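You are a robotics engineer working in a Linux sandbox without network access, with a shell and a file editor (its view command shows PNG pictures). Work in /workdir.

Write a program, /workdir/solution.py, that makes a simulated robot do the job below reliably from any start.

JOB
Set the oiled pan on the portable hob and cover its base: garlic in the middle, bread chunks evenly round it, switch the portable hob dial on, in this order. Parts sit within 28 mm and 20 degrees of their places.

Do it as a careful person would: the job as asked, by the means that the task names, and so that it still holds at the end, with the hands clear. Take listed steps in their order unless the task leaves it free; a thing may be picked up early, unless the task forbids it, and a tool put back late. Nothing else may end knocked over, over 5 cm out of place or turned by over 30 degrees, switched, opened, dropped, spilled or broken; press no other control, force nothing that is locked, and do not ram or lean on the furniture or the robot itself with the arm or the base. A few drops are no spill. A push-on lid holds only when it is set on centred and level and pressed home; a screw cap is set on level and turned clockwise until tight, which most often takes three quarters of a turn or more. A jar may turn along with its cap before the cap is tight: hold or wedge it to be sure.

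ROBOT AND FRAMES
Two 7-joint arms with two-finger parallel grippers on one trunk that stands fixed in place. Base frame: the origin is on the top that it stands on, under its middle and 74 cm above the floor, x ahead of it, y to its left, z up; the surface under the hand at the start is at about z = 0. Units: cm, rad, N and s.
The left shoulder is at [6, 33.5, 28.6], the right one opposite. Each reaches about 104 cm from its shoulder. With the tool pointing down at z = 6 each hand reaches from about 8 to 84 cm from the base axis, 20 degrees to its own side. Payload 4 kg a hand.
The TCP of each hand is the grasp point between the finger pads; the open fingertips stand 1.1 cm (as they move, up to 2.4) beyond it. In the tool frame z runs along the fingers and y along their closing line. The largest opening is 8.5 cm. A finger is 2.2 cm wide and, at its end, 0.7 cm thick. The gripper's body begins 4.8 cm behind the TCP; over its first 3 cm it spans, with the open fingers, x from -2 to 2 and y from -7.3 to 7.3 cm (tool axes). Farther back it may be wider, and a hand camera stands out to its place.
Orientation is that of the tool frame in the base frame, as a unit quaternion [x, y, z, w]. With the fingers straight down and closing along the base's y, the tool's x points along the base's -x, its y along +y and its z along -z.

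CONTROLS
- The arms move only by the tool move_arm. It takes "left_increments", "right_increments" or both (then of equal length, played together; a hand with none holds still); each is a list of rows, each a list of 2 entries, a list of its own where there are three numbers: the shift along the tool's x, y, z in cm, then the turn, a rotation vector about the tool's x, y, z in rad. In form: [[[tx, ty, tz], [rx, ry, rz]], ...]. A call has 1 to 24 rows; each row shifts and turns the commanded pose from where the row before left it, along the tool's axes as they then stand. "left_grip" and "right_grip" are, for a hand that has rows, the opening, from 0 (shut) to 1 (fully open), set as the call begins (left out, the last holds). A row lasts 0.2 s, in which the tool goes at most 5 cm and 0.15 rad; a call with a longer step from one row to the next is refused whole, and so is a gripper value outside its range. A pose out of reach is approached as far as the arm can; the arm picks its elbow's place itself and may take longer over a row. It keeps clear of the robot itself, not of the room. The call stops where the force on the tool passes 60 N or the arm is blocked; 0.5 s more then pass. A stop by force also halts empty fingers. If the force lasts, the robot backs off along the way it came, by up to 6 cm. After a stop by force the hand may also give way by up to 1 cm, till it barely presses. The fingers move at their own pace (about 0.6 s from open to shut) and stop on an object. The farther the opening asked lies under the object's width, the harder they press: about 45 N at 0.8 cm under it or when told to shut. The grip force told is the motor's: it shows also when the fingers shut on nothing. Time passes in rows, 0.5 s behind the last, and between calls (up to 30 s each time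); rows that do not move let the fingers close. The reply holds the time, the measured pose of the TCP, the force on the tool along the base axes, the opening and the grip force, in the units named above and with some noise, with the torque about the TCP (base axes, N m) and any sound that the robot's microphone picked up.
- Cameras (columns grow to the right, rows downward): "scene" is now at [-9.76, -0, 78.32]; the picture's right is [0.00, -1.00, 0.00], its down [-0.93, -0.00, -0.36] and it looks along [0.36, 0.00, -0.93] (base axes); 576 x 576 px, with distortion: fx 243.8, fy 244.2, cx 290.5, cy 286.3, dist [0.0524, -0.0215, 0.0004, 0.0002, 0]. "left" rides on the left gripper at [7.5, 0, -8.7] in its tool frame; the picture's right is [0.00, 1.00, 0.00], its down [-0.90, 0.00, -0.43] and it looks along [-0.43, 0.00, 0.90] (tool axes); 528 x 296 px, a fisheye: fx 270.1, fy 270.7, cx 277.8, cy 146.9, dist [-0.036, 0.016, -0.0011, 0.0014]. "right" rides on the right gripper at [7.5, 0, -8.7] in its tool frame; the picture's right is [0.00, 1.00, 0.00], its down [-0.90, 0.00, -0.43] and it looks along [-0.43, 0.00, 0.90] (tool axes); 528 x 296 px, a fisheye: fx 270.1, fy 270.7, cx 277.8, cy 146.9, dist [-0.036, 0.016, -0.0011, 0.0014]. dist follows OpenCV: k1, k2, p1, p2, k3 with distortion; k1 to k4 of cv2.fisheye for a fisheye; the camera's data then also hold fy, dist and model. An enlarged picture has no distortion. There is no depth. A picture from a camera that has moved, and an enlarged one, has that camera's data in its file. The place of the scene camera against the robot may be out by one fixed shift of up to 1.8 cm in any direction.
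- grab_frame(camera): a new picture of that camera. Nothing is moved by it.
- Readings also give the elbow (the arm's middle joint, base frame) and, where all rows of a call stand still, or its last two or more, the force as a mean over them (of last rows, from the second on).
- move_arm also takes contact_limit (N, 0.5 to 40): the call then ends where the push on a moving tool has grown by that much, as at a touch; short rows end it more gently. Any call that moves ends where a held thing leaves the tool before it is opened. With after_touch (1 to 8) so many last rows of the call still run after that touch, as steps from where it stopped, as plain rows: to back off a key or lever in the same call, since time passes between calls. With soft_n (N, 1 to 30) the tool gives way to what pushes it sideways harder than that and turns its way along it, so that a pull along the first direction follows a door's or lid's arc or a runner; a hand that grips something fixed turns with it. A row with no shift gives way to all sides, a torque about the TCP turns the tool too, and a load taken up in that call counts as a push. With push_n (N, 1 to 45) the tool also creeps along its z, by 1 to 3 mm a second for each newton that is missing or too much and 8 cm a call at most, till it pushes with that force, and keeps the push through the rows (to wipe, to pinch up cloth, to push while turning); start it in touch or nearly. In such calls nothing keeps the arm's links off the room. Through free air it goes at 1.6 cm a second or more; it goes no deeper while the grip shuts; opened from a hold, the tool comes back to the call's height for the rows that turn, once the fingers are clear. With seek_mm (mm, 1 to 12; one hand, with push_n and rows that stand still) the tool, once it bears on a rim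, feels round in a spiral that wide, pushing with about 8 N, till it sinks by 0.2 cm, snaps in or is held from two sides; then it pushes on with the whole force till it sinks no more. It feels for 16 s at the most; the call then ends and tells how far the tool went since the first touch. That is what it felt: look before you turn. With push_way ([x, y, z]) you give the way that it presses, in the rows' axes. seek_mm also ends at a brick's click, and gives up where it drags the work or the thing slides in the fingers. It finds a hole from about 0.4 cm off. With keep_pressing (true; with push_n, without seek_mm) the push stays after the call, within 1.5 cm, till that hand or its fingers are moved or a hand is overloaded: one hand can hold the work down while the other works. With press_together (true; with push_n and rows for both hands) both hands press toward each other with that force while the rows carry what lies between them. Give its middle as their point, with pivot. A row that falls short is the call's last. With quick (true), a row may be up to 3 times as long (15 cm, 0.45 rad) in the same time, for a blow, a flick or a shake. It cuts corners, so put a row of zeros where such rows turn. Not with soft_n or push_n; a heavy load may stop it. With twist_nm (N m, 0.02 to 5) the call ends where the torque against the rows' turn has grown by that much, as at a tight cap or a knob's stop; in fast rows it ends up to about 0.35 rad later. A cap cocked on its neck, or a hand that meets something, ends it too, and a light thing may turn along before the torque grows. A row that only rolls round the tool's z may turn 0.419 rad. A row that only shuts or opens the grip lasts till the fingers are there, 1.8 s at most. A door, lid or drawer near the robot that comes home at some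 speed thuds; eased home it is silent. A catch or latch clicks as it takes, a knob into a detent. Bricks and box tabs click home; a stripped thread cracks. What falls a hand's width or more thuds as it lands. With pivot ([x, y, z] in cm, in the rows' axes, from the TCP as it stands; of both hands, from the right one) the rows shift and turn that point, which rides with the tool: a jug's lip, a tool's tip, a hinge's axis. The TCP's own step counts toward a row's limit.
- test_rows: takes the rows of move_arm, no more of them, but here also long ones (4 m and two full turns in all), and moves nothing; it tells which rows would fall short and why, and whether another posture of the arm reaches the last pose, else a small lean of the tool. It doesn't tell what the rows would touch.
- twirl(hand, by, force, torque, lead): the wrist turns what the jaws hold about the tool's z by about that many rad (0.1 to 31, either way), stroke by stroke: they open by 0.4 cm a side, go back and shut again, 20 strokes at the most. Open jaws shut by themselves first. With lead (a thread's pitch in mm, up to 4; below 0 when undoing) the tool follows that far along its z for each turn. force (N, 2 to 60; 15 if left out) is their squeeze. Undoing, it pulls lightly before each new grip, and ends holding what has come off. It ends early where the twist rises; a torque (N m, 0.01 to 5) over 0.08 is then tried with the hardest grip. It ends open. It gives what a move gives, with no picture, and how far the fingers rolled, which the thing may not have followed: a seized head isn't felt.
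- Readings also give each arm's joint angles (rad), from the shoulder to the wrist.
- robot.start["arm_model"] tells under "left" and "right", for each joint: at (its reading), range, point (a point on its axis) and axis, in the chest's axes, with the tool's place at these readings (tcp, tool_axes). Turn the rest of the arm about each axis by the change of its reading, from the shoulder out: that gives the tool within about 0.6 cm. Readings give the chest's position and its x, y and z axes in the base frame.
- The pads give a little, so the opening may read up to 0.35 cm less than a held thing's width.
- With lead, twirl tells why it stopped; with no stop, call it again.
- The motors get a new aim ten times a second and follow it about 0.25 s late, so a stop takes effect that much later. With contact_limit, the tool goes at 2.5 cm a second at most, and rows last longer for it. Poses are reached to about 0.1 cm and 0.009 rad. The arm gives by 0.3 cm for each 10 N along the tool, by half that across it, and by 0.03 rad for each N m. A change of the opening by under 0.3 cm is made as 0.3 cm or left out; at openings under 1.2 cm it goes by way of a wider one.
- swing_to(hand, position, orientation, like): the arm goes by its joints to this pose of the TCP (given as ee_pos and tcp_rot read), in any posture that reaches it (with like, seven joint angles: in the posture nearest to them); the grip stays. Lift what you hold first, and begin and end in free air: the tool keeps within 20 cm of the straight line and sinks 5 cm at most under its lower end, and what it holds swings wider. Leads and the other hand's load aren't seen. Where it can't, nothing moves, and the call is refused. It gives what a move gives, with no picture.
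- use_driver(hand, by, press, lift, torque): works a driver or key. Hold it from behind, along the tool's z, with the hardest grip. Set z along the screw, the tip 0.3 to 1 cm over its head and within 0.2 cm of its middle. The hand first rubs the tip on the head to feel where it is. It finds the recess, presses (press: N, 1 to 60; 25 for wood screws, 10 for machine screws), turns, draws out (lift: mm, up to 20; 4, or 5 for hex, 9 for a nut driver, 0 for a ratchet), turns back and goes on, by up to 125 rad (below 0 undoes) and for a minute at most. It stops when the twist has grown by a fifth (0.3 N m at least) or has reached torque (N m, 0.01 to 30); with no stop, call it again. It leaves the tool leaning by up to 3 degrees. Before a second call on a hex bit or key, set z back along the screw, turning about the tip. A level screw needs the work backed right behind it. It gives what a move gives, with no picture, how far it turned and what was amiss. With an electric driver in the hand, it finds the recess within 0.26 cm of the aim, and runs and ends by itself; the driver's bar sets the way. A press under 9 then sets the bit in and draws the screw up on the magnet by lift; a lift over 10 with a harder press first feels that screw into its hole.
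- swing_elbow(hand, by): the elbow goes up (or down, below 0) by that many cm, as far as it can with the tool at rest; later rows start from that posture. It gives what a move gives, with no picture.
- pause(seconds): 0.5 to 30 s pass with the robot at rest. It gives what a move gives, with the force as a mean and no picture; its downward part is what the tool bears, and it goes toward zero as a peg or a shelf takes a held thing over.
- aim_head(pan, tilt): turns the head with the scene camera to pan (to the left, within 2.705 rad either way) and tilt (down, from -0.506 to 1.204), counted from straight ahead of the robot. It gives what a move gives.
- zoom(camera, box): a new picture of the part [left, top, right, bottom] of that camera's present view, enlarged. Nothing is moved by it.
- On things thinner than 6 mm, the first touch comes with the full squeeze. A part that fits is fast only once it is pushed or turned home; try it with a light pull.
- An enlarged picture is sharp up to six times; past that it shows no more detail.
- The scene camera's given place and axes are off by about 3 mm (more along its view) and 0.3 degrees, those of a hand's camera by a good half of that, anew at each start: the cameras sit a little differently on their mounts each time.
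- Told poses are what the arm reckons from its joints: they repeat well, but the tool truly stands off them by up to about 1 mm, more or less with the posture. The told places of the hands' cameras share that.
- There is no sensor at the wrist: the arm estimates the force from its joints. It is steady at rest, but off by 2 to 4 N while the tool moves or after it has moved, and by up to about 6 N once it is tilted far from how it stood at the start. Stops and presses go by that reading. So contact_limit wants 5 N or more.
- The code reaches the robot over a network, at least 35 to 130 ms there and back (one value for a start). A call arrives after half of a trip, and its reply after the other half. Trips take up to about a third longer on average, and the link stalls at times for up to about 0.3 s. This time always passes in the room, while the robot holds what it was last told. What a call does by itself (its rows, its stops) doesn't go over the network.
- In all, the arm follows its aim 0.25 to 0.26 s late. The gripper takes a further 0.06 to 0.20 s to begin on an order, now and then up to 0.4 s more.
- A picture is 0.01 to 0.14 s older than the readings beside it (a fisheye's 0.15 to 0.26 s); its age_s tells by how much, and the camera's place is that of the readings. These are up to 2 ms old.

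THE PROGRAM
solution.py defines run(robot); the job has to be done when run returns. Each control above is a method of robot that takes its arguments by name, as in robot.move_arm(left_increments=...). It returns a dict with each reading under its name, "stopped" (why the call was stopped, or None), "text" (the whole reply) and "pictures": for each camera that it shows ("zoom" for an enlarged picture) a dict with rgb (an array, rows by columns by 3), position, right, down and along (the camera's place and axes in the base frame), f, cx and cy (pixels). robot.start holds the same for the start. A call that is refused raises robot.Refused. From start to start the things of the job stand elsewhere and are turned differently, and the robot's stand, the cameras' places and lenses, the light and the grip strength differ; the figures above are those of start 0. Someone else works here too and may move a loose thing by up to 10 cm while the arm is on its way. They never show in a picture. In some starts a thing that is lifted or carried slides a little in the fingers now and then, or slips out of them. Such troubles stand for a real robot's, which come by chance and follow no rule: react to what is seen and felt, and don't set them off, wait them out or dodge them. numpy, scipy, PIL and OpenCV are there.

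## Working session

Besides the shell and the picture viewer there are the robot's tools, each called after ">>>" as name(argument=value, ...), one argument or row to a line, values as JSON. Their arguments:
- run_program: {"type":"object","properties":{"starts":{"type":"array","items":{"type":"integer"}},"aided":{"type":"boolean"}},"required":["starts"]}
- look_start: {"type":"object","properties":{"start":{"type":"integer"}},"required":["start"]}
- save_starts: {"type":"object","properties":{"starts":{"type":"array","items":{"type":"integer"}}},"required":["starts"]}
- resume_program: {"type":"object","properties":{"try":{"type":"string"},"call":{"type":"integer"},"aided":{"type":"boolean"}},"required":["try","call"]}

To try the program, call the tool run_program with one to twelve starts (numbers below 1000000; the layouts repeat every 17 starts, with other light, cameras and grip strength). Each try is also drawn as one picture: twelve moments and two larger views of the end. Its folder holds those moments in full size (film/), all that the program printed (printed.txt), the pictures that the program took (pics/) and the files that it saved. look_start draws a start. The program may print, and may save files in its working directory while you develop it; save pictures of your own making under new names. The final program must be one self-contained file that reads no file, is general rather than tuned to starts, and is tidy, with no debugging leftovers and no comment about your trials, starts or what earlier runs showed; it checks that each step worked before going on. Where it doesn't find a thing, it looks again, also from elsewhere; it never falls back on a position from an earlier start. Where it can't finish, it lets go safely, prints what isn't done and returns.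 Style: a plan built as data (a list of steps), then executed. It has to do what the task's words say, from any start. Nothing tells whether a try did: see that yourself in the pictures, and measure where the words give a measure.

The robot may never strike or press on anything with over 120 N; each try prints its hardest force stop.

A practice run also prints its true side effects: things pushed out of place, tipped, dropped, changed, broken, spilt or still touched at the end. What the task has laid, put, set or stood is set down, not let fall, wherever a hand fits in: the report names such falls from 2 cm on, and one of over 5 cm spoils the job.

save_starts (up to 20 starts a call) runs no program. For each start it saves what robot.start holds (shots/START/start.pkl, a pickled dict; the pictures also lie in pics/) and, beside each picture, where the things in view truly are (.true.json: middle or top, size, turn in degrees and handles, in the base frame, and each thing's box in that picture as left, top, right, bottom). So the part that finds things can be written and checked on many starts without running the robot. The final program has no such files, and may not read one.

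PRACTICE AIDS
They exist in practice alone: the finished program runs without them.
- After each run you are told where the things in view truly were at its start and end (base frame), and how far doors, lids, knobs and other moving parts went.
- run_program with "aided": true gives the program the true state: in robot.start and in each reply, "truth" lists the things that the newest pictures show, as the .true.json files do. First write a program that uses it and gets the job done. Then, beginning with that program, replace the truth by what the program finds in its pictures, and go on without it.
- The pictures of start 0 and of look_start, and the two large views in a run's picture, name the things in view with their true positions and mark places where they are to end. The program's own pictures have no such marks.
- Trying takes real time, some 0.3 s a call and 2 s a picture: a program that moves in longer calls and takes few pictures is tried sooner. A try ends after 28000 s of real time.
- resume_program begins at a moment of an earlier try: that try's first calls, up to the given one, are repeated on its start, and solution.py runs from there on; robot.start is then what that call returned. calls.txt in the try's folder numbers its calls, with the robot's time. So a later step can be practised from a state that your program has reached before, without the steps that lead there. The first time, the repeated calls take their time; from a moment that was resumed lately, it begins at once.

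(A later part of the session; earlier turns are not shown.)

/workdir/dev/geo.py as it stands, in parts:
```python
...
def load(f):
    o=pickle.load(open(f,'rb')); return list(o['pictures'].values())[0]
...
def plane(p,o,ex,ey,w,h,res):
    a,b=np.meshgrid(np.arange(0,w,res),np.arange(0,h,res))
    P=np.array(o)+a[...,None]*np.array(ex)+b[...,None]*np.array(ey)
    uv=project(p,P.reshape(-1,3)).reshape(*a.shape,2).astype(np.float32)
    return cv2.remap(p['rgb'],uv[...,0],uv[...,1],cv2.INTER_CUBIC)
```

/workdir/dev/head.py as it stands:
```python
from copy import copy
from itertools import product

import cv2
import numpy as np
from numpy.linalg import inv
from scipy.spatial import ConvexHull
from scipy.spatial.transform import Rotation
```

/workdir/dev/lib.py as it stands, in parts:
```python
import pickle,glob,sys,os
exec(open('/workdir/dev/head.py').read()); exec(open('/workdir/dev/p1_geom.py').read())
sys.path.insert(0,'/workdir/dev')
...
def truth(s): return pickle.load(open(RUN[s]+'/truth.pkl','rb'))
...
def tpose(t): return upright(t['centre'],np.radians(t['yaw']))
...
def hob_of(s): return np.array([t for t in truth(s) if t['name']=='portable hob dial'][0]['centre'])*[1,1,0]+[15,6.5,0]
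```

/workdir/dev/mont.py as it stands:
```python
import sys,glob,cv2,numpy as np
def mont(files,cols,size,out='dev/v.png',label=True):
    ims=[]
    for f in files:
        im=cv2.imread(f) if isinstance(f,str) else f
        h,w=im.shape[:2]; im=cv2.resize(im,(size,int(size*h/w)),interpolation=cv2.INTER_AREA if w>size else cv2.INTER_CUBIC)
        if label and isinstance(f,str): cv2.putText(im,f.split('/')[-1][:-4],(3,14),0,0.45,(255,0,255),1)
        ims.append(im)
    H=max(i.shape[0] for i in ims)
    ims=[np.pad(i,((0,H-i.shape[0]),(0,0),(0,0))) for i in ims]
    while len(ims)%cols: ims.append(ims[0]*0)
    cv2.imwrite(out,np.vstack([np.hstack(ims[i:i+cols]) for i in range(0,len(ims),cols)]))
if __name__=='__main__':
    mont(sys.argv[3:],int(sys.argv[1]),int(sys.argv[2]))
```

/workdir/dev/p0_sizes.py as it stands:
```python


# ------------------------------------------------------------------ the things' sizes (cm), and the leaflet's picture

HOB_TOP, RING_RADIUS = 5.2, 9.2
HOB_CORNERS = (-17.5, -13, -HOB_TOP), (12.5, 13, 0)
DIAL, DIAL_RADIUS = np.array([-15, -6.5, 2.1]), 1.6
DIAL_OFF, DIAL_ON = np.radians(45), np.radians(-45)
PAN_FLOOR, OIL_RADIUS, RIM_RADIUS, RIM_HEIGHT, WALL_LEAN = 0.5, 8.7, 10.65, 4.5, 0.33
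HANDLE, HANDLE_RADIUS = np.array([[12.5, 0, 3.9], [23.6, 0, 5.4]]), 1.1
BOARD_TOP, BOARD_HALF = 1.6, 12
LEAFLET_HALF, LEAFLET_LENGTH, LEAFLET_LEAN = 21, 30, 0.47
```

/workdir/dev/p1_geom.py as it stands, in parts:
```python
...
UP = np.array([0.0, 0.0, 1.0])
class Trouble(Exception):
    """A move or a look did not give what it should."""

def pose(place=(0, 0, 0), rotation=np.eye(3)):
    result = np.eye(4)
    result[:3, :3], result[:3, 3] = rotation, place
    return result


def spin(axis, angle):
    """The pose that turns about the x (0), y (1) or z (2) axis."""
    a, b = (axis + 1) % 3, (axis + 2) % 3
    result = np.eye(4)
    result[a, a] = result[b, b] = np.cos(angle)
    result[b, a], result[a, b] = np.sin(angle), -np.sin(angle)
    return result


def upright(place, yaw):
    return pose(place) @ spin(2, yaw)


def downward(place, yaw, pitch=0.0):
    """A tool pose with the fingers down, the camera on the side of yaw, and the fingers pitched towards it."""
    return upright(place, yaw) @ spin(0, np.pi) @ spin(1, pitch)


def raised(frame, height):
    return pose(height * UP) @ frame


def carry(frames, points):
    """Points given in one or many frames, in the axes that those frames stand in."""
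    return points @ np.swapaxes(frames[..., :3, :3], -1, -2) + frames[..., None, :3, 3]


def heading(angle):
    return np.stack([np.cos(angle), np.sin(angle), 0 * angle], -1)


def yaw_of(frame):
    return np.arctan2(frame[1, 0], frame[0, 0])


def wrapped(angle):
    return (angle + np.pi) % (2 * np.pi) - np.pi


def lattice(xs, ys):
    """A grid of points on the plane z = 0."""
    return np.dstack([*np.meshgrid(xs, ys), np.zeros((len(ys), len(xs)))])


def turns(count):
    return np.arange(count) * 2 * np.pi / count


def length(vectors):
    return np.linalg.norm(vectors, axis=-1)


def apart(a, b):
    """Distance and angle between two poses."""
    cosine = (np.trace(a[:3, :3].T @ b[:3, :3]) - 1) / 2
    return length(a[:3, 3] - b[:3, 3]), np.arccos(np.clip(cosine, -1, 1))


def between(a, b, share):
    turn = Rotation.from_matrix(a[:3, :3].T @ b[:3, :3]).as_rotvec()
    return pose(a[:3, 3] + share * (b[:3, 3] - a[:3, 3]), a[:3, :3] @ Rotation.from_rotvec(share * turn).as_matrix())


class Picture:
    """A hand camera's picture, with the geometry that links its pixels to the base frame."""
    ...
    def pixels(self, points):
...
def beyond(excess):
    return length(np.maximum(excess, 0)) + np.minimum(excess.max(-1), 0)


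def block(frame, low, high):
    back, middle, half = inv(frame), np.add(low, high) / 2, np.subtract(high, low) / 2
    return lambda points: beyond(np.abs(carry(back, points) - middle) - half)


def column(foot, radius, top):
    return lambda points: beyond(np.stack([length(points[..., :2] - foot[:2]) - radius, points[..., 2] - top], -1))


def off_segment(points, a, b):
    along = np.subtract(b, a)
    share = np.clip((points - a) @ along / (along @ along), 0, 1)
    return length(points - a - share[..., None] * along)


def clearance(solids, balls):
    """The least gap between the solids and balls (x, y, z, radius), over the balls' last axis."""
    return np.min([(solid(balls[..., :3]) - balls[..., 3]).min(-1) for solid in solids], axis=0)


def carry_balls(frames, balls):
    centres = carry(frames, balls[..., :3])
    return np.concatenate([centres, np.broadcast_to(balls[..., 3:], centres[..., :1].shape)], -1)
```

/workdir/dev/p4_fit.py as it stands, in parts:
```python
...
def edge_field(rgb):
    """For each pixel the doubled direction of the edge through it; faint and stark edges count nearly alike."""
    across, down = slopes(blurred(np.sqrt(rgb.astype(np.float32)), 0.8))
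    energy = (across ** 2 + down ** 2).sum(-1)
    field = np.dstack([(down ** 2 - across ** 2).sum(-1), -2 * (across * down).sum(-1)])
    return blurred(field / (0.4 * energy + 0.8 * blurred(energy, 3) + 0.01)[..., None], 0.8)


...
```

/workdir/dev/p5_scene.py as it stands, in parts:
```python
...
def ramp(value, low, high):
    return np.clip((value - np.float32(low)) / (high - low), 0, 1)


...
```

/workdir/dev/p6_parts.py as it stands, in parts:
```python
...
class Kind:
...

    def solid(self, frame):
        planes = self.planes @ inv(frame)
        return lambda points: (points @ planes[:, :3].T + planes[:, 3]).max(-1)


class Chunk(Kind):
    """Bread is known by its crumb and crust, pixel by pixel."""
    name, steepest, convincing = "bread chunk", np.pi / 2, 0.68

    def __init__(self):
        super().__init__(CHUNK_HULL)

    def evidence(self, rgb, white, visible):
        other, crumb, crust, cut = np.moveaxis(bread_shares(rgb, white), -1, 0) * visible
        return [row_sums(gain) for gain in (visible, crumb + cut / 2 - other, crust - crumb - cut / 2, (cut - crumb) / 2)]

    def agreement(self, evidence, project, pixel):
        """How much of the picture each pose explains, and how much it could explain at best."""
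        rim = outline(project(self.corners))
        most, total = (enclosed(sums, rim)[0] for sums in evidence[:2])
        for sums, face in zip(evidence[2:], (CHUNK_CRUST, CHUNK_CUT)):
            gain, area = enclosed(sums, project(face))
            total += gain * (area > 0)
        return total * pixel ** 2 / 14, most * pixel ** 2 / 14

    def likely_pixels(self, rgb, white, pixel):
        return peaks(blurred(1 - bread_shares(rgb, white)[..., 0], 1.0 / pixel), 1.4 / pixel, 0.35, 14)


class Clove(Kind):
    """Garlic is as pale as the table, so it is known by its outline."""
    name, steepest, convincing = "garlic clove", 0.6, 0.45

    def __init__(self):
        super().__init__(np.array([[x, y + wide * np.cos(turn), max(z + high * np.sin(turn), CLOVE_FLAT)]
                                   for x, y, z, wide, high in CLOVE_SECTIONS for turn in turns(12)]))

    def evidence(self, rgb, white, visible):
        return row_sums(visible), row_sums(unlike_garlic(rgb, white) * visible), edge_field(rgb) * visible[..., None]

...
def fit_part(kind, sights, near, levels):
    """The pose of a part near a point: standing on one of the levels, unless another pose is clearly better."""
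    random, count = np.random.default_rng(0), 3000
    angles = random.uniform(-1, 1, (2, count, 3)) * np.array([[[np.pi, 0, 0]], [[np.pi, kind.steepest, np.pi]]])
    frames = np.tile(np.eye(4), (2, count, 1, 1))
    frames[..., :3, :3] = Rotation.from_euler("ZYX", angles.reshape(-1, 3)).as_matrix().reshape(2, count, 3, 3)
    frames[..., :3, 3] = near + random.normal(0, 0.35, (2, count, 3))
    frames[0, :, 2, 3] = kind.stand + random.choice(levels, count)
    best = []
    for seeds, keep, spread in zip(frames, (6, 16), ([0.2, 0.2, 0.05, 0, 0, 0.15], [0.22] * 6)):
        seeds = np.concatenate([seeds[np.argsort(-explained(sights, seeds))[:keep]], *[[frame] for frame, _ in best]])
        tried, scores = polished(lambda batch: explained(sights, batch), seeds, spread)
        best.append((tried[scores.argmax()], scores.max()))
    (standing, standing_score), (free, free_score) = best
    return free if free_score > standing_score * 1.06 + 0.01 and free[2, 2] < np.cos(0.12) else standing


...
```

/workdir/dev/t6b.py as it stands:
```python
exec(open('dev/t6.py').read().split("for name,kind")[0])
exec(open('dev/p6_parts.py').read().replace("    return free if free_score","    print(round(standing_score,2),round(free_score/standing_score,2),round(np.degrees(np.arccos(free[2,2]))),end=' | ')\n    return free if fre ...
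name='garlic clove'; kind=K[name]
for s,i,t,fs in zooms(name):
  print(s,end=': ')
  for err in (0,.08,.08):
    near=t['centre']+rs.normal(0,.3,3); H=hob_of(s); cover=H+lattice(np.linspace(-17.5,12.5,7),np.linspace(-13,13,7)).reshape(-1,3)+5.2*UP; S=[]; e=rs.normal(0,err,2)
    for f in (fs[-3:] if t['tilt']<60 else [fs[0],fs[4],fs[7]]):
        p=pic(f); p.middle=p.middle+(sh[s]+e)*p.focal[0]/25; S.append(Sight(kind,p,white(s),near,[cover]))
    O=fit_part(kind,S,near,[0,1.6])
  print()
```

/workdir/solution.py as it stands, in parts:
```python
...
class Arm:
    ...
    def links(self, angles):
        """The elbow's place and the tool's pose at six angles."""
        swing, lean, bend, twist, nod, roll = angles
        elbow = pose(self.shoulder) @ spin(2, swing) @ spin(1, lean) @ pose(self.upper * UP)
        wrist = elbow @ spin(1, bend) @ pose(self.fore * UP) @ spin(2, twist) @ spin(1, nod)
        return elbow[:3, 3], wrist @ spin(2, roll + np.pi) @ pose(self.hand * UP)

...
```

```bash
cd /workdir; sed -i 's/\[..., None\], 0.8)$/[..., None], 1.5) * 1.4/' dev/p4_fit.py; grep -n "1.5) \* 1.4" dev/p4_fit.py; python dev/t6b.py
```

```text
95:    return blurred(field / (0.4 * energy + 0.8 * blurred(energy, 3) + 0.01)[..., None], 1.5) * 1.4
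[37440, 25920] 0.9913554191589355
0: 1.03 1.03 25 | 1.05 1.02 19 | 1.04 1.01 8 | 
1: 1.15 1.01 11 | 0.51 1.58 135 | 0.93 1.13 14 | 
2: 1.2 1.0 7 | 1.24 1.0 5 | 0.94 1.05 6 | 
3: 0.75 1.3 110 | 0.66 1.29 106 | 0.69 1.36 104 | 
4: 1.0 1.01 5 | 1.02 1.03 7 | 1.01 1.05 2 | 
5: 0.86 1.05 10 | 0.79 1.02 15 | 0.81 1.04 65 | 
6: 1.18 1.01 13 | 1.18 1.01 10 | 0.92 1.05 18 | 
7: 0.92 1.03 23 | 0.72 1.11 81 | 0.8 1.09 10 | 
8: 0.99 1.02 23 | 0.94 1.02 20 | 0.98 1.03 14 | 
9: 0.92 1.11 52 | 0.88 1.06 44 | 0.92 1.15 45 | 
10: 1.16 1.0 5 | 1.24 1.0 8 | 1.06 1.01 9 | 
11: 1.03 1.0 40 | 0.9 1.02 11 | 0.97 1.06 33 | 
12: 1.11 1.03 14 | 0.94 1.09 17 | 0.97 1.05 18 | 
13: 0.9 1.02 27 | 0.86 1.06 44 | 0.91 1.03 53 | 
14: 1.15 1.01 23 | 1.06 1.03 6 | 1.14 1.06 13 | 
15: 1.04 1.01 32 | 1.06 1.01 17 | 0.99 1.01 15 | 
16: 1.17 1.02 14 | 1.07 1.07 18 | 1.14 1.03 13 | 
```

```bash
cd /workdir; python - <<'E'
s=open('dev/p6_parts.py').read()
s=s.replace('name, steepest, convincing = "bread chunk", np.pi / 2, 0.68','name, steepest, convincing, clearly_better = "bread chunk", np.pi / 2, 0.65, 1.06')
s=s.replace('name, steepest, convincing = "garlic clove", 0.6, 0.45','name, steepest, convincing, clearly_better = "garlic clove", 0.6, 0.55, 1.22')
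s=s.replace('standing_score * 1.06 + 0.01','standing_score * kind.clearly_better')
a=s.index('    def solid(self, frame):'); b=s.index('class Chunk')
s=s[:a]+'''    def solid(self, frame):
        planes = self.planes @ inv(frame)

        def distance(points):
            result = length(points - frame[:3, 3]) - self.radius
            close = result < 1.5
            result[close] = np.maximum(result[close], (points[close] @ planes[:, :3].T + planes[:, 3]).max(-1))
            return result
        return distance


'''+s[b:]
open('dev/p6_parts.py','w').write(s)

s=open('dev/p1_geom.py').read()
a=s.index('def pose('); b=s.index('def upright')
s=s[:a]+'''def pose(place=(0, 0, 0), rotation=np.eye(3)):
    """One pose, or one for each of many places, as 4 x 4 matrices."""
    result = np.tile(np.eye(4), (*np.shape(place)[:-1], 1, 1))
    result[..., :3, :3], result[..., :3, 3] = rotation, place
    return result


def spin(axis, angle):
    """The poses that turn about the x (0), y (1) or z (2) axis."""
    a, b = (axis + 1) % 3, (axis + 2) % 3
    result = np.tile(np.eye(4), (*np.shape(angle), 1, 1))
    result[..., a, a] = result[..., b, b] = np.cos(angle)
    result[..., b, a], result[..., a, b] = np.sin(angle), -np.sin(angle)
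    return result


'''+s[b:]
s=s.replace('''    return pose(height * UP) @ frame
''','''    return pose(np.multiply.outer(height, UP)) @ frame


def backed(tool, distance):
    return tool @ pose(np.multiply.outer(distance, -UP))
''')
s=s.replace('''def wrapped(angle):''','''def tilt_of(frames):
    return np.arccos(np.clip(frames[..., 2, 2], -1, 1))


def wrapped(angle):''')
open('dev/p1_geom.py','w').write(s)
E
cat > dev/p2_arm.py <<'E'


# ------------------------------------------------------------------ the arms

FULL_OPENING = 8.5
PAD_HALF_WIDTH, PAD_THICKNESS, PAD_LENGTH = 1.1, 0.75, 3.75
STILL = [[0, 0, 0], [0, 0, 0]]

# The hand as balls (x, y, z, radius): a finger, counted from its pad's face and tip, and the rest in the tool frame.
PAD = np.array([(x, y, -up, 0) for x in (-PAD_HALF_WIDTH, 0, PAD_HALF_WIDTH) for y in (0, PAD_THICKNESS)
                for up in np.linspace(0, 0.75 * PAD_LENGTH, 4)])
FINGER = np.vstack([PAD, [(0, 2.0, -6.0, 1.5)], [(side * (0.73 + 0.62 * share), 1.4 + 1.95 * share, -0.65 - 4.2 * share, 0)
                                                 for side in (-1, 0, 1) for share in np.linspace(0, 1, 7)]])
PALM = np.array([(x, side * y, z, radius) for side in (-1, 1)
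                 for x, y, z, radius in [(0, 5.3, -5.5, 1.6), (0, 5.7, -7.6, 1.6), (0, 2.0, -6.8, 2.1), (5.0, 2.5, -16, 3.3)]]
                + [(0, 0, -6.8, 2.1), (-4.3, 0, -10.5, 2.7), (8.2, 0, -10, 2.7), (0, 0, -12, 4.2), (0, 0, -16, 4.2),
                   (0, 0, -21, 4.8), (0, 0, -26, 4.8), (0, 0, -31, 5.5)])


def fingertip(opening):
    """How far the fingertips stand beyond the TCP; they swing on links."""
    return np.sqrt(5.75 ** 2 - (opening / 2 - 0.57) ** 2) - 3.3


def hand_balls(opening, gap=0.0):
    """The hand in the tool frame for one or many openings, each finger moved out by a further gap."""
    opening = np.asarray(opening, float)
    finger = FINGER + np.stack([0 * opening, opening / 2 + gap, fingertip(opening), 0 * opening], -1)[..., None, :]
    return np.concatenate([finger, finger * [1, -1, 1, 1], np.broadcast_to(PALM, (*opening.shape, *PALM.shape))], -2)


def eased(count):
    """Shares of a way, for rows that start and end gently."""
    pace = np.minimum(1, np.minimum(np.arange(count) + 1, count - np.arange(count)) / 2.5)
    return np.cumsum(pace) / pace.sum()


def line(start, goal, step=2.5):
    far, turn = apart(start, goal)
    return [between(start, goal, share) for share in eased(int(max(far / step, turn / 0.12)) + 2)]


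class Arm:
    """One arm: its reach with the elbow upright, its moves, its fingers and its camera."""

    def __init__(self, robot, side):
        self.robot, self.side, self.reply = robot, side, robot.start
        model = robot.start["arm_model"][side]
        shoulder, elbow, wrist = (np.array(model["point"][i]) for i in (1, 3, 5))
        self.foot = np.add(robot.start["chest position"], model["point"][0])
        self.shoulder = np.array([*self.foot[:2], robot.start["chest position"][2] + shoulder[2]])
        self.upper, self.fore, self.hand = length(elbow - shoulder), length(wrist - elbow), length(model["tcp"] - wrist)
        self.sense = np.sign(model["axis"][0][2])
        self.limits = np.array(model["range"])[[0, 1, 3, 4, 5, 6], 1] - [0.3, 0.3, 0.04, 0.9, 0.1, 0.2]
        self.lens = Picture(robot.start["pictures"][side])
        self.mount = inv(self.pose) @ pose(self.lens.eye, self.lens.axes.T)
        self.lens_shift = np.zeros(3)

    def reading(self, name):
        return np.array(self.reply[f"{self.side}_{name}"], float)

    @property
    def pose(self):
        return pose(self.reading("ee_pos"), Rotation.from_quat(self.reading("tcp_rot")).as_matrix())

    @property
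    def opening(self):
        return float(self.reading("width"))

    @property
    def squeeze(self):
        return float(self.reading("grasp_force"))

    def solid(self):
        joints = [self.pose[:3, 3], backed(self.pose, self.hand)[:3, 3], self.reading("elbow"), self.shoulder]
        return lambda points: np.min([off_segment(points, a, b) - radius
                                      for a, b, radius in zip(joints, joints[1:], (10, 6, 6))], axis=0)

    def angles(self, tools):
        """The six angles that give tool poses with the elbow upright."""
        x, y, z = np.moveaxis(backed(tools, self.hand)[..., :3, 3] - self.shoulder, -1, 0)
        bend = np.arccos(np.clip((x * x + y * y + z * z - self.upper ** 2 - self.fore ** 2) / (2 * self.upper * self.fore), -1, 1))
        lean = np.arctan2(np.hypot(x, y), z) - np.arctan2(self.fore * np.sin(bend), self.upper + self.fore * np.cos(bend))
        swing = np.arctan2(y, x)
        rest = spin(1, -lean - bend) @ spin(2, -swing) @ tools
        return np.stack([swing, lean, bend, np.arctan2(rest[..., 1, 2], rest[..., 0, 2]), tilt_of(rest),
                         np.arctan2(-rest[..., 2, 1], rest[..., 2, 0])], -1)

    def tool_at(self, angles):
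        swing, lean, bend, twist, nod, roll = np.moveaxis(angles, -1, 0)
        wrist = pose(self.shoulder) @ spin(2, swing) @ spin(1, lean) @ pose(self.upper * UP) @ spin(1, bend) @ pose(self.fore * UP)
        return wrist @ spin(2, twist) @ spin(1, nod) @ spin(2, roll + np.pi) @ pose(self.hand * UP)

    def reaches(self, paths):
        """Whether the arm can pass through each path, a row of poses that lie close together."""
        angles = self.angles(np.asarray(paths))
        return ((np.abs(angles) < self.limits).all((-1, -2)) & (angles[..., [2, 4]] > 0.3).all((-1, -2))
                & (np.abs(np.diff(angles, axis=-2)) < 2).all((-1, -2)))

    def arc(self, start, goal, step=3.5):
        """Poses from start to goal with all joints turning evenly, so that none runs into its stop."""
        first, last = self.angles(start), self.angles(goal)
        rough = self.tool_at(first + np.outer(np.linspace(0, 1, 11), last - first))
        far, turn = 10 * np.max([apart(a, b) for a, b in zip(rough, rough[1:])], axis=0)
        shares = eased(int(max(far / step, turn / 0.135)) + 3)
        return [*self.tool_at(first + np.outer(shares[:-1], last - first)), goal]

    def route(self, goal, solids, balls, margin=1.5):
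        """A path to a pose that keeps the balls clear of the solids and rises no more than it must."""
        start = self.pose
        ends = clearance(solids, carry_balls(np.array([start, goal]), balls)) - 0.1
        for up, down in sorted(product((0, 3, 7, 12, 20, 28), repeat=2), key=sum):
            first, last = raised(start, up), raised(goal, down)
            legs = [line(start, first) if up else [], self.arc(first, last), line(last, goal) if down else []]
            needs = np.minimum(margin, [ends[0], ends.min(), ends[1]])
            if all(self.reaches(leg) for leg in legs[::2] if leg) and all(
                    clearance(solids, carry_balls(np.array(leg), balls)).min() >= need for leg, need in zip(legs, needs) if leg):
                return sum(legs, [])
        raise Trouble(f"the {self.side} arm has no free way")

    def order(self, rows, **options):
        self.reply = self.robot.move_arm(**{f"{self.side}_increments": rows}, **options)

    def follow(self, path, slack=0.6, **options):
        """Move through the poses and come to rest on the last. A stop counts as arriving if it is within the slack."""
        steps = [inv(a) @ b for a, b in zip([self.pose] + path, path)]
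        rows = [[step[:3, 3].tolist(), Rotation.from_matrix(step[:3, :3]).as_rotvec().tolist()] for step in steps] + [STILL]
        for first in range(0, len(rows), 24):
            self.order(rows[first:first + 24], **options)
            if self.reply["stopped"]:
                break
        far, turn = apart(self.pose, path[-1])
        if max(far, 7 * turn) > slack:
            raise Trouble(f"the {self.side} arm ended {far:.1f} cm and {turn:.2f} rad short ({self.reply['stopped']})")

    def slide(self, goal, step=2.5, **options):
        self.follow(line(self.pose, goal, step), **options)

    def swing(self, goal):
        """Go to a pose in free air by the joints, ending with the elbow upright."""
        swing, lean, bend, twist, nod, roll = self.angles(goal)
        like = [self.sense * swing, lean, 0, bend, -self.sense * twist, nod, -self.sense * roll]
        self.reply = self.robot.swing_to(hand=self.side, position=goal[:3, 3].tolist(), like=[float(q) for q in like],
                                         orientation=Rotation.from_matrix(goal[:3, :3]).as_quat().tolist())

    def lift_elbow(self):
        """Bring the elbow upright again where it has drifted aside."""
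        if abs(self.reading("joint angles")[2]) > 0.5:
            self.reply = self.robot.swing_elbow(hand=self.side, by=30)

    def grip(self, opening):
        """Set the fingers and wait until they have come to rest."""
        self.order([STILL] * 3, **{f"{self.side}_grip": float(np.clip(opening / FULL_OPENING, 0, 1))})
        for _ in range(4):
            before = self.opening
            if abs(before - opening) < 0.08:
                break
            self.order([STILL] * 2)
            if abs(self.opening - before) < 0.04:
                break

    def taken(self, data):
        picture = Picture(data)
        picture.eye += self.pose[:3, :3] @ self.lens_shift
        return picture

    def look(self):
        return self.taken(self.robot.grab_frame(camera=self.side)["pictures"][self.side])

    def zoom(self, box):
        return self.taken(self.robot.zoom(camera=self.side, box=[int(round(edge)) for edge in box])["pictures"]["zoom"])

    def pixel_of(self, point):
        """Where a point given in the tool frame shows in this hand's camera."""
        return self.lens.pixels((inv(self.mount) @ [*point, 1])[:3] @ self.lens.axes + self.lens.eye)

    def look_wide(self):
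        """The part of the view that lies above the open fingers."""
        picture = self.look()
        picture.rgb = picture.rgb[:int(self.pixel_of([PAD_HALF_WIDTH, 0, fingertip(FULL_OPENING)])[1]) - 8]
        return picture

    def look_sharp(self):
        """The middle of the wide view, enlarged."""
        middle, bottom = self.pixel_of([PAD_HALF_WIDTH, 0, fingertip(FULL_OPENING)])
        return self.zoom([middle - 0.47 * self.lens.focal[0], 0, middle + 0.47 * self.lens.focal[0], bottom - 8])

    def look_closely(self, point, radius):
        """An enlarged picture of what lies within a radius of a point."""
        local = (inv(self.pose) @ [*point, 1])[:3]
        half, size = self.lens.focal[0] * radius / length(local - self.mount[:3, 3]), np.array(self.lens.rgb.shape[1::-1])
        middle = np.clip(self.pixel_of(local), half, size - half)
        return self.zoom([*np.maximum(middle - half, 0), *np.minimum(middle + half, size)])

    def aimed_at(self, point, distance, yaw=0.0, pitch=0.25):
        """The tool pose whose camera has the point at a distance, in the part of its view above the fingers."""
        tool = downward((0, 0, 0), yaw, pitch)
        camera = tool @ self.mount @ spin(0, 0.2) @ pose(distance * UP)
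        return pose(point - camera[:3, 3]) @ tool
E
cat > dev/p7_room.py <<'E'


# ------------------------------------------------------------------ the room, and ways to move things in it

APPROACH, LIFT = 8.0, 5.0
FINGER_GAPS = {0.7: 0.0, 0.35: 0.8}
RELEASE_GAP = 0.15
SURFACE_TRUST = 0.15
PAN_BALLS = np.array([(*(radius * heading(turn))[:2], z, size) for turn in turns(24)
                      for radius, z, size in ((OIL_RADIUS, 0.4, 0.4), (RIM_RADIUS, RIM_HEIGHT, 0.1))]
                     + [(*point, HANDLE_RADIUS) for point in np.linspace(*HANDLE, 7)])


@dataclass(eq=False)
class Part:
    kind: Kind
    frame: np.ndarray


@dataclass(eq=False)
class Move:
    """How a part is gripped (the tool's pose in its frame, the width, the fingers' gap) and where it is put."""
    part: Part
    grip: np.ndarray
    width: float
    gap: float
    goal: np.ndarray
    cost: float


def pan_solid(frame):
    back = inv(frame)

    def distance(points):
        local = carry(back, points)
        section = np.stack([length(local[..., :2]), local[..., 2]], -1)
        wall = off_segment(section, (OIL_RADIUS + 0.2, PAN_FLOOR), (RIM_RADIUS - 0.15, RIM_HEIGHT)) - 0.15
        base = beyond(section - (OIL_RADIUS, PAN_FLOOR - SURFACE_TRUST))
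        return np.min([wall, base, off_segment(local, *HANDLE) - HANDLE_RADIUS], axis=0)
    return distance


class Room:
    """Where things stand, as far as they have been seen."""

    def __init__(self, arms):
        self.arms, self.parts = arms, []
        self.hob = self.pan = self.board = self.leaflet = None

    def solids(self, arm, without=None):
        """All that this arm must keep off."""
        found = [lambda points: points[..., 2] + SURFACE_TRUST, column(np.zeros(3), 6, 90)]
        found += [column(other.foot, 6, other.shoulder[2] + 6) for other in self.arms]
        found += [other.solid() for other in self.arms if other is not arm]
        if self.hob is not None:
            found += [block(self.hob, *HOB_CORNERS), column(self.dial, DIAL_RADIUS, self.dial[2])]
        if self.board is not None:
            found.append(block(self.board, (-BOARD_HALF, -BOARD_HALF, -BOARD_TOP), (BOARD_HALF, BOARD_HALF, -SURFACE_TRUST)))
        if self.leaflet is not None:
            found.append(block(self.leaflet, (-0.2, -LEAFLET_HALF - 2.5, -3), (8, LEAFLET_HALF + 2.5, LEAFLET_LENGTH)))
        if self.pan is not None:
            bare = max(self.pan[1, 3], self.arms[0].shoulder[1]) + RIM_RADIUS + 4
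            found.append(lambda points: bare - points[..., 1])
            found += [pan_solid(self.pan)] if without is not self.pan else []
        return found + [part.kind.solid(part.frame) for part in self.parts if part is not without]

    @property
    def dial(self):
        return carry(self.hob, DIAL[None])[0]

    def in_pan(self, point):
        return self.pan is not None and length(point[:2] - self.pan[:2, 3]) < RIM_RADIUS

    def levels_at(self, point, margin=1.0):
        """The heights of the surfaces on which something at this point may stand."""
        if self.in_pan(point):
            return [self.pan[2, 3] + PAN_FLOOR]
        tops = [(self.hob, *HOB_CORNERS)]
        tops += [(self.board, (-BOARD_HALF, -BOARD_HALF), (BOARD_HALF, BOARD_HALF))] if self.board is not None else []
        offs = [block(frame, (*low[:2], -99), (*high[:2], 99))(point[None])[0] for frame, low, high in tops]
        return [top[0][2, 3] for top, off in zip(tops, offs) if off < margin] + [0.0] * (min(offs) > -margin)

    def covers(self, point):
        """What can hide a part at this point from above."""
        (x0, y0, _), (x1, y1, _) = HOB_CORNERS
        top = carry(self.hob, lattice(np.linspace(x0, x1, 9), np.linspace(y0, y1, 9)).reshape(-1, 3))
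        return [top] if point[2] < HOB_TOP else []

    def free_spot(self, arm, part):
        """A level place with room round it, where the arm is at ease."""
        points = lattice(np.arange(20, 56, 1.5), np.arange(-52, 0, 1.5)).reshape(-1, 3)
        levels = [self.levels_at(point, 4.0) for point in points]
        points = np.array([point + level[0] * UP for point, level in zip(points, levels) if level in ([0.0], [BOARD_TOP])])
        balls = np.array([(*(radius * heading(turn))[:2], 2.5, 0) for turn in turns(12) for radius in (0, 3, 6, 9, 12)])
        gaps = np.array([clearance(self.solids(arm, part), carry_balls(pose(points), ball[None])) for ball in balls])
        crowding = (np.maximum(1 - gaps, 0).T / (2 + length(balls[:, :2])) ** 2).sum(1)
        return points[np.argmin(100 * crowding + 0.2 * abs(length(points - arm.shoulder * [1, 1, 0]) - 36))]

    def access(self, arm, part, tools, widths, gap):
        """How cramped the hand is at each tool pose and on its ways to and from it; infinite where it cannot be."""
        solids, balls = self.solids(arm, part), hand_balls(widths, gap)
        ways = np.stack([backed(tools, APPROACH), backed(tools, 4), backed(tools, 2), tools,
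                         raised(tools, 2), raised(tools, LIFT)], 1)
        room = np.where(arm.reaches(ways), 1.0, -1.0)
        for way in (3, 2, 4, 1, 5, 0):
            able = room > 0.05
            room[able] = np.minimum(room[able], clearance(solids, carry_balls(ways[able, way], balls[able])))
        return np.where(room > 0.05, 6 * np.maximum(0.65 - room, 0) ** 2 + np.maximum(0.65 - room, 0), np.inf)

    def best_move(self, arm, part, rests, spots, limit):
        """The least awkward move under a cost limit, or None. Each grip puts the part at its rest on one of the spots."""
        kind = part.kind
        picks, puts = part.frame @ kind.grips, rests @ kind.grips
        slants = np.pi - np.array([tilt_of(picks), tilt_of(puts)])
        costs = kind.costs + 1.2 * (slants ** 2).sum(0) + lean_cost(rests)
        order = np.array([i for i in np.argsort(costs) if costs[i] < limit and slants[:, i].max() < 1.35], int)
        best = None
        for batch, (gap, dearer) in product(np.array_split(order, len(order) // 300 + 1), FINGER_GAPS.items()):
            batch = batch[costs[batch] + dearer < limit]
            picked = costs[batch] + dearer + self.access(arm, part, picks[batch], kind.widths[batch], gap)
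            for spot in spots:
                batch, picked = batch[picked < limit], picked[picked < limit]
                total = picked + self.access(arm, part, spot @ puts[batch], kind.widths[batch], RELEASE_GAP)
                if len(total) and total.min() < limit:
                    i, limit = batch[total.argmin()], total.min()
                    best = Move(part, kind.grips[i], kind.widths[i], gap, spot @ rests[i], limit)
        return best

    def move_to(self, arm, part, goal, limit):
        return self.best_move(arm, part, np.tile(np.eye(4), (len(part.kind.grips), 1, 1)), [goal], limit)

    def move_aside(self, arm, part):
        """A move to a free spot that leaves the part as near upright as one grip can."""
        rests = most_upright(part.kind, part.kind.grips, part.kind.widths)
        return self.best_move(arm, part, rests, upright(self.free_spot(arm, part), turns(8)), 30)

    def pan_move(self, arm, goal):
        """A grip on the pan's rim, and a level path that takes the pan to its goal."""
        solids, hand = self.solids(arm, self.pan), hand_balls(0.4, 1.3)
        height, turn = max(goal[2, 3], self.pan[2, 3]) + 2.6, wrapped(yaw_of(goal) - yaw_of(self.pan))
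        options = product(turns(24)[2:-1], (0, np.pi), (turn, turn - np.sign(turn) * 2 * np.pi), (1, 0.4, 2.5))
        for side, flip, way, timing in sorted(options, key=lambda o: abs(abs(wrapped(o[0])) - 0.7) + 0.6 * abs(o[2]) + 0.1 * (o[3] != 1)):
            grip = (spin(2, side) @ pose((RIM_RADIUS - 0.1, 0, RIM_HEIGHT)) @ spin(1, WALL_LEAN)
                    @ downward((0, 0, -0.8), np.pi / 2 + flip))
            shares = eased(int(max(apart(self.pan, goal)[0] / 1.6, abs(way) / 0.06)) + 4)
            places = self.pan[:3, 3] + np.outer(shares, goal[:3, 3] - self.pan[:3, 3])
            places[:, 2] = height
            spun = np.interp(shares, [0, 1 / (1 + timing), 1], [0, timing / (1 + timing), 1])
            level = upright(places, yaw_of(self.pan) + way * spun)
            lifted = raised(self.pan, height - self.pan[2, 3])
            tools = np.array([backed(self.pan @ grip, APPROACH), self.pan @ grip, lifted @ grip, *(level @ grip),
                              goal @ grip, backed(goal @ grip, APPROACH)])
            if (arm.reaches(tools) and clearance(solids, carry_balls(tools, hand)).min() > 1.0
                    and clearance(solids, carry_balls(level, PAN_BALLS)).min() > 0.4):
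                return grip, line(self.pan, lifted, 1.2) + list(level[::1])
        raise Trouble("no grip on the pan's rim can take it to the hob")


def lean_cost(rests):
    """The drawback of letting go of a part that leans: from far enough over it may not right itself."""
    return 3 * tilt_of(rests) + 2 * ramp(tilt_of(rests), 0.3, 0.7)


def most_upright(kind, grips, widths):
    """For each grip, the part's pose on the plane z = 0 that leans least while the hand stays off that plane."""
    axes = np.cross(grips[:, :3, 2], -UP) + [1e-6, 0, 0]
    rests, open_ = np.tile(spin(0, np.pi), (len(grips), 1, 1)), np.arange(len(grips))
    for lean in np.radians(np.arange(0, 120, 8)):
        frames = pose(np.zeros((len(open_), 3)), Rotation.from_rotvec(lean * axes[open_] / length(axes[open_])[:, None]).as_matrix())
        frames = raised(frames, -(frames[:, 2, :3] @ kind.corners.T).min(1))
        rows, balls = (frames @ grips[open_])[:, 2], hand_balls(widths[open_], RELEASE_GAP)
        heights = (balls[..., :3] @ rows[:, :3, None])[..., 0] + rows[:, 3:] - 1.25 * balls[..., 3]
        fits = heights.min(1) > 0.1
        rests[open_[fits]], open_ = frames[fits], open_[~fits]
        if not len(open_):
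            break
    return rests
E
sed -i 's/^from itertools import product/from dataclasses import dataclass\nfrom itertools import product/' dev/head.py
cat >> dev/p0_sizes.py <<'E'

HANDLE_HEADING, GARLIC_HEADING = np.radians(120), np.radians(-90)
BREAD_RING = 6.4
E
cat > dev/t7.py <<'E'
exec(open('dev/lib.py').read())
for n in ('p0_sizes','p3_shapes','p2_arm','p4_fit','p5_scene','p6_parts','p7_room'): exec(open(f'dev/{n}.py').read())
import time,types
K={'bread chunk':Chunk(),'garlic clove':Clove()}
TL={(it['s'],it['i']):it['O'] for it in pickle.load(open('dev/state3.pkl','rb'))[2] if it['O'][2,2]<.99}
def world(s):
    rb=types.SimpleNamespace(start=pickle.load(open(f'shots/{s}/start.pkl','rb'))); L,R=Arm(rb,'left'),Arm(rb,'right')
    for a,y in ((L,40),(R,-38)):
        g=a.aimed_at(np.array([28,y,0.]),44); a.reply=dict(a.reply); a.reply[a.side+'_ee_pos']=g[:3,3]; a.reply[a.side+'_tcp_rot']=Rotation.from_matrix(g[:3,:3]).as_quat(); a.reply[a.side+'_elbow']=a.shoulder+[-5,0,42]
    room=Room([L,R]); T={t['name']:t for t in truth(s)}; room.hob=pose(hob_of(s)+5.2*UP)
    P=T['oiled pan']; hd=np.radians(P['yaw']-90); room.pan=upright((P['centre']-6.4*heading(hd))*[1,1,0],hd)
    B=T['bread board']; room.board=upright(np.add(B['centre'],[0,0,.8]),np.radians(B['yaw'])); F=T['leaflet']; fy=np.radians(F['yaw']+90)
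    room.leaflet=upright((F['centre']-9.65*heading(fy))*[1,1,0],fy)@spin(1,LEAFLET_LEAN)
    for i,t in enumerate(truth(s)):
        if t['name'] in K: room.parts.append(Part(K[t['name']],TL.get((s,i),tpose(t)@spin(0,np.radians(t['tilt'])))))
    return room,L,R
def info(m):
    p=m.part.frame@m.grip; q=m.goal@m.grip
    return f'c{m.cost:.1f} w{m.width:.1f} g{m.gap} slant {np.degrees(np.pi-tilt_of(p)):.0f}/{np.degrees(np.pi-tilt_of(q)):.0f}'
if __name__=='__main__':
  for s in map(int,sys.argv[1:]):
    room,L,R=world(s); goal=room.hob@spin(2,HANDLE_HEADING); t0=time.time(); out=[]
    try: g,path=room.pan_move(L,goal); out.append(f'pan side {np.degrees(np.arctan2(g[1,3],g[0,3])):.0f} n{len(path)}')
    except Trouble as e: out.append(str(e))
    room.pan=goal; done=[]
    for kind,pl in [(K['garlic clove'],upright((0,0,0),GARLIC_HEADING))]+[(K['bread chunk'],upright(BREAD_RING*heading(a),a)) for a in np.radians([0,90,180,270,45,135,225,315])]:
        goal=raised(room.hob@pl,PAN_FLOOR+kind.stand)
        for k in range(4):
            cand=[p for p in room.parts if p.kind is kind and p not in done]; best=None
            for p in cand: best=room.move_to(R,p,goal,best.cost if best else 6) or best
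            if best: best.part.frame,f=goal,info(best); done.append(best.part); out.append(f if best.cost>2.6 else f'{best.cost:.1f}'); break
            m=room.move_aside(R,cand[0])
            if m is None: out.append(f'STUCK {cand[0].frame[:3,3].round()}'); room.parts.remove(cand[0]); break
            out.append(f'ASIDE({cand[0].frame[:2,3].round()} tilt {np.degrees(tilt_of(cand[0].frame)):.0f}->{np.degrees(tilt_of(m.goal)):.0f} at {m.goal[:3,3].round()} {info(m)})')
            m.part.frame=m.goal if tilt_of(m.goal)>.7 else upright(m.goal[:3,3]*[1,1,0]+(room.levels_at(m.goal[:3,3])[0]+kind.stand)*UP,yaw_of(m.goal))
    print(s,f'{time.time()-t0:.0f}s',' | '.join(out))
E
python dev/t7.py 0 1 2 3 4
```

```text
Traceback (most recent call last):
  File "/workdir/dev/t7.py", line 32, in <module>
    m=room.move_aside(R,cand[0])
  File "<string>", line 135, in move_aside
  File "<string>", line 92, in free_spot
  File "<string>", line 81, in levels_at
TypeError: can't multiply sequence by non-int of type 'numpy.bool'
```

```bash
cd /workdir
sed -i 's/ + \[0.0\] \* (min(offs) > -margin)/ + ([0.0] if min(offs) > -margin else [])/' dev/p7_room.py; python dev/t7.py 0 1 2 3 4
```

```text
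0 67s no grip on the pan's rim can take it to the hob | STUCK [ 44. -16.   1.] | 1.5 | 1.5 | 1.5 | 2.0 | c4.3 w3.7 g0.7 slant 15/15 | ASIDE([ 27. -12.] tilt 45->16 at [ 36. -52.   2.] c5.0 w4.7 g0.7 slant 2/29) | c3.6 w3.7 g0.7 slant 0/0 | ASIDE([ 13. -19.] tilt 0->0 at [ 36. -52.   2.] c3.6 w3.7 g0.7 slant 45/45) | c3.6 w3.7 g0.7 slant 0/0 | ASIDE([ 16. -27.] tilt 0->0 at [ 36. -52.   2.] c3.2 w4.4 g0.7 slant 30/30) | c3.6 w3.7 g0.7 slant 0/0
1 60s no grip on the pan's rim can take it to the hob | 1.4 | 1.5 | 1.5 | 1.5 | 1.7 | c4.7 w3.7 g0.7 slant 15/15 | ASIDE([ 22. -34.] tilt 0->0 at [ 36. -52.   2.] c2.4 w4.4 g0.7 slant 30/30) | c3.6 w3.7 g0.7 slant 0/0 | ASIDE([ 32. -37.] tilt 0->0 at [ 36. -52.   2.] c1.7 w4.4 g0.7 slant 15/15) | c3.6 w3.7 g0.7 slant 0/0 | ASIDE([ 21. -19.] tilt 0->0 at [ 36. -52.   2.] c1.9 w4.4 g0.7 slant 15/15) | c3.6 w3.7 g0.7 slant 0/0
2 80s no grip on the pan's rim can take it to the hob | c2.7 w2.3 g0.7 slant 15/15 | 1.5 | 1.5 | 2.0 | 2.0 | ASIDE([ 24. -25.] tilt 0->0 at [ 36. -52.   2.] c1.7 w4.4 g0.7 slant 15/15) | c3.6 w3.7 g0.7 slant 0/0 | ASIDE([ 22. -33.] tilt 28->16 at [ 36. -52.   2.] c2.6 w3.7 g0.7 slant 18/29) | c3.6 w3.7 g0.7 slant 0/0 | ASIDE([ 44. -37.] tilt 0->0 at [ 36. -52.   2.] c2.8 w4.7 g0.7 slant 0/0) | c3.6 w3.7 g0.7 slant 0/0 | ASIDE([42. -8.] tilt 28->0 at [ 36. -52.   2.] c1.9 w4.2 g0.7 slant 15/15) | c3.6 w3.7 g0.7 slant 0/0
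3 67s no grip on the pan's rim can take it to the hob | ASIDE([23. -1.] tilt 151->88 at [ 40. -46.   1.] c10.5 w3.3 g0.7 slant 1/62) | ASIDE([ 40. -46.] tilt 88->16 at [ 40. -46.   1.] c4.0 w3.4 g0.7 slant 28/44) | 1.4 | 1.5 | 1.5 | 1.5 | 1.5 | ASIDE([ 24. -22.] tilt 0->0 at [ 41. -42.   2.] c1.7 w4.4 g0.7 slant 15/15) | c3.6 w3.7 g0.7 slant 0/0 | c4.6 w3.7 g0.7 slant 15/15 | ASIDE([50. -8.] tilt 32->8 at [ 41. -42.   2.] c1.9 w4.0 g0.7 slant 11/13) | c3.6 w3.7 g0.7 slant 0/0 | ASIDE([ 19. -10.] tilt 0->0 at [ 41. -42.   2.] c1.7 w4.4 g0.7 slant 15/15) | c3.6 w3.7 g0.7 slant 0/0
4 84s no grip on the pan's rim can take it to the hob | 2.4 | 1.5 | 1.5 | 1.5 | 1.5 | c4.3 w3.7 g0.7 slant 15/15 | ASIDE([38. -7.] tilt 0->0 at [ 41. -25.   3.] c3.7 w5.0 g0.7 slant 15/15) | c3.6 w3.7 g0.7 slant 0/0 | ASIDE([ 24. -36.] tilt 0->0 at [ 41. -25.   3.] c1.7 w4.4 g0.7 slant 15/15) | ASIDE([ 41. -25.] tilt 0->0 at [ 41. -25.   3.] c1.2 w4.2 g0.7 slant 0/0) | ASIDE([ 41. -25.] tilt 0->0 at [ 41. -25.   3.] c1.2 w4.2 g0.7 slant 0/0) | ASIDE([ 41. -25.] tilt 0->0 at [ 41. -25.   3.] c1.2 w4.2 g0.7 slant 0/0) | c3.6 w3.7 g0.7 slant 0/0
```

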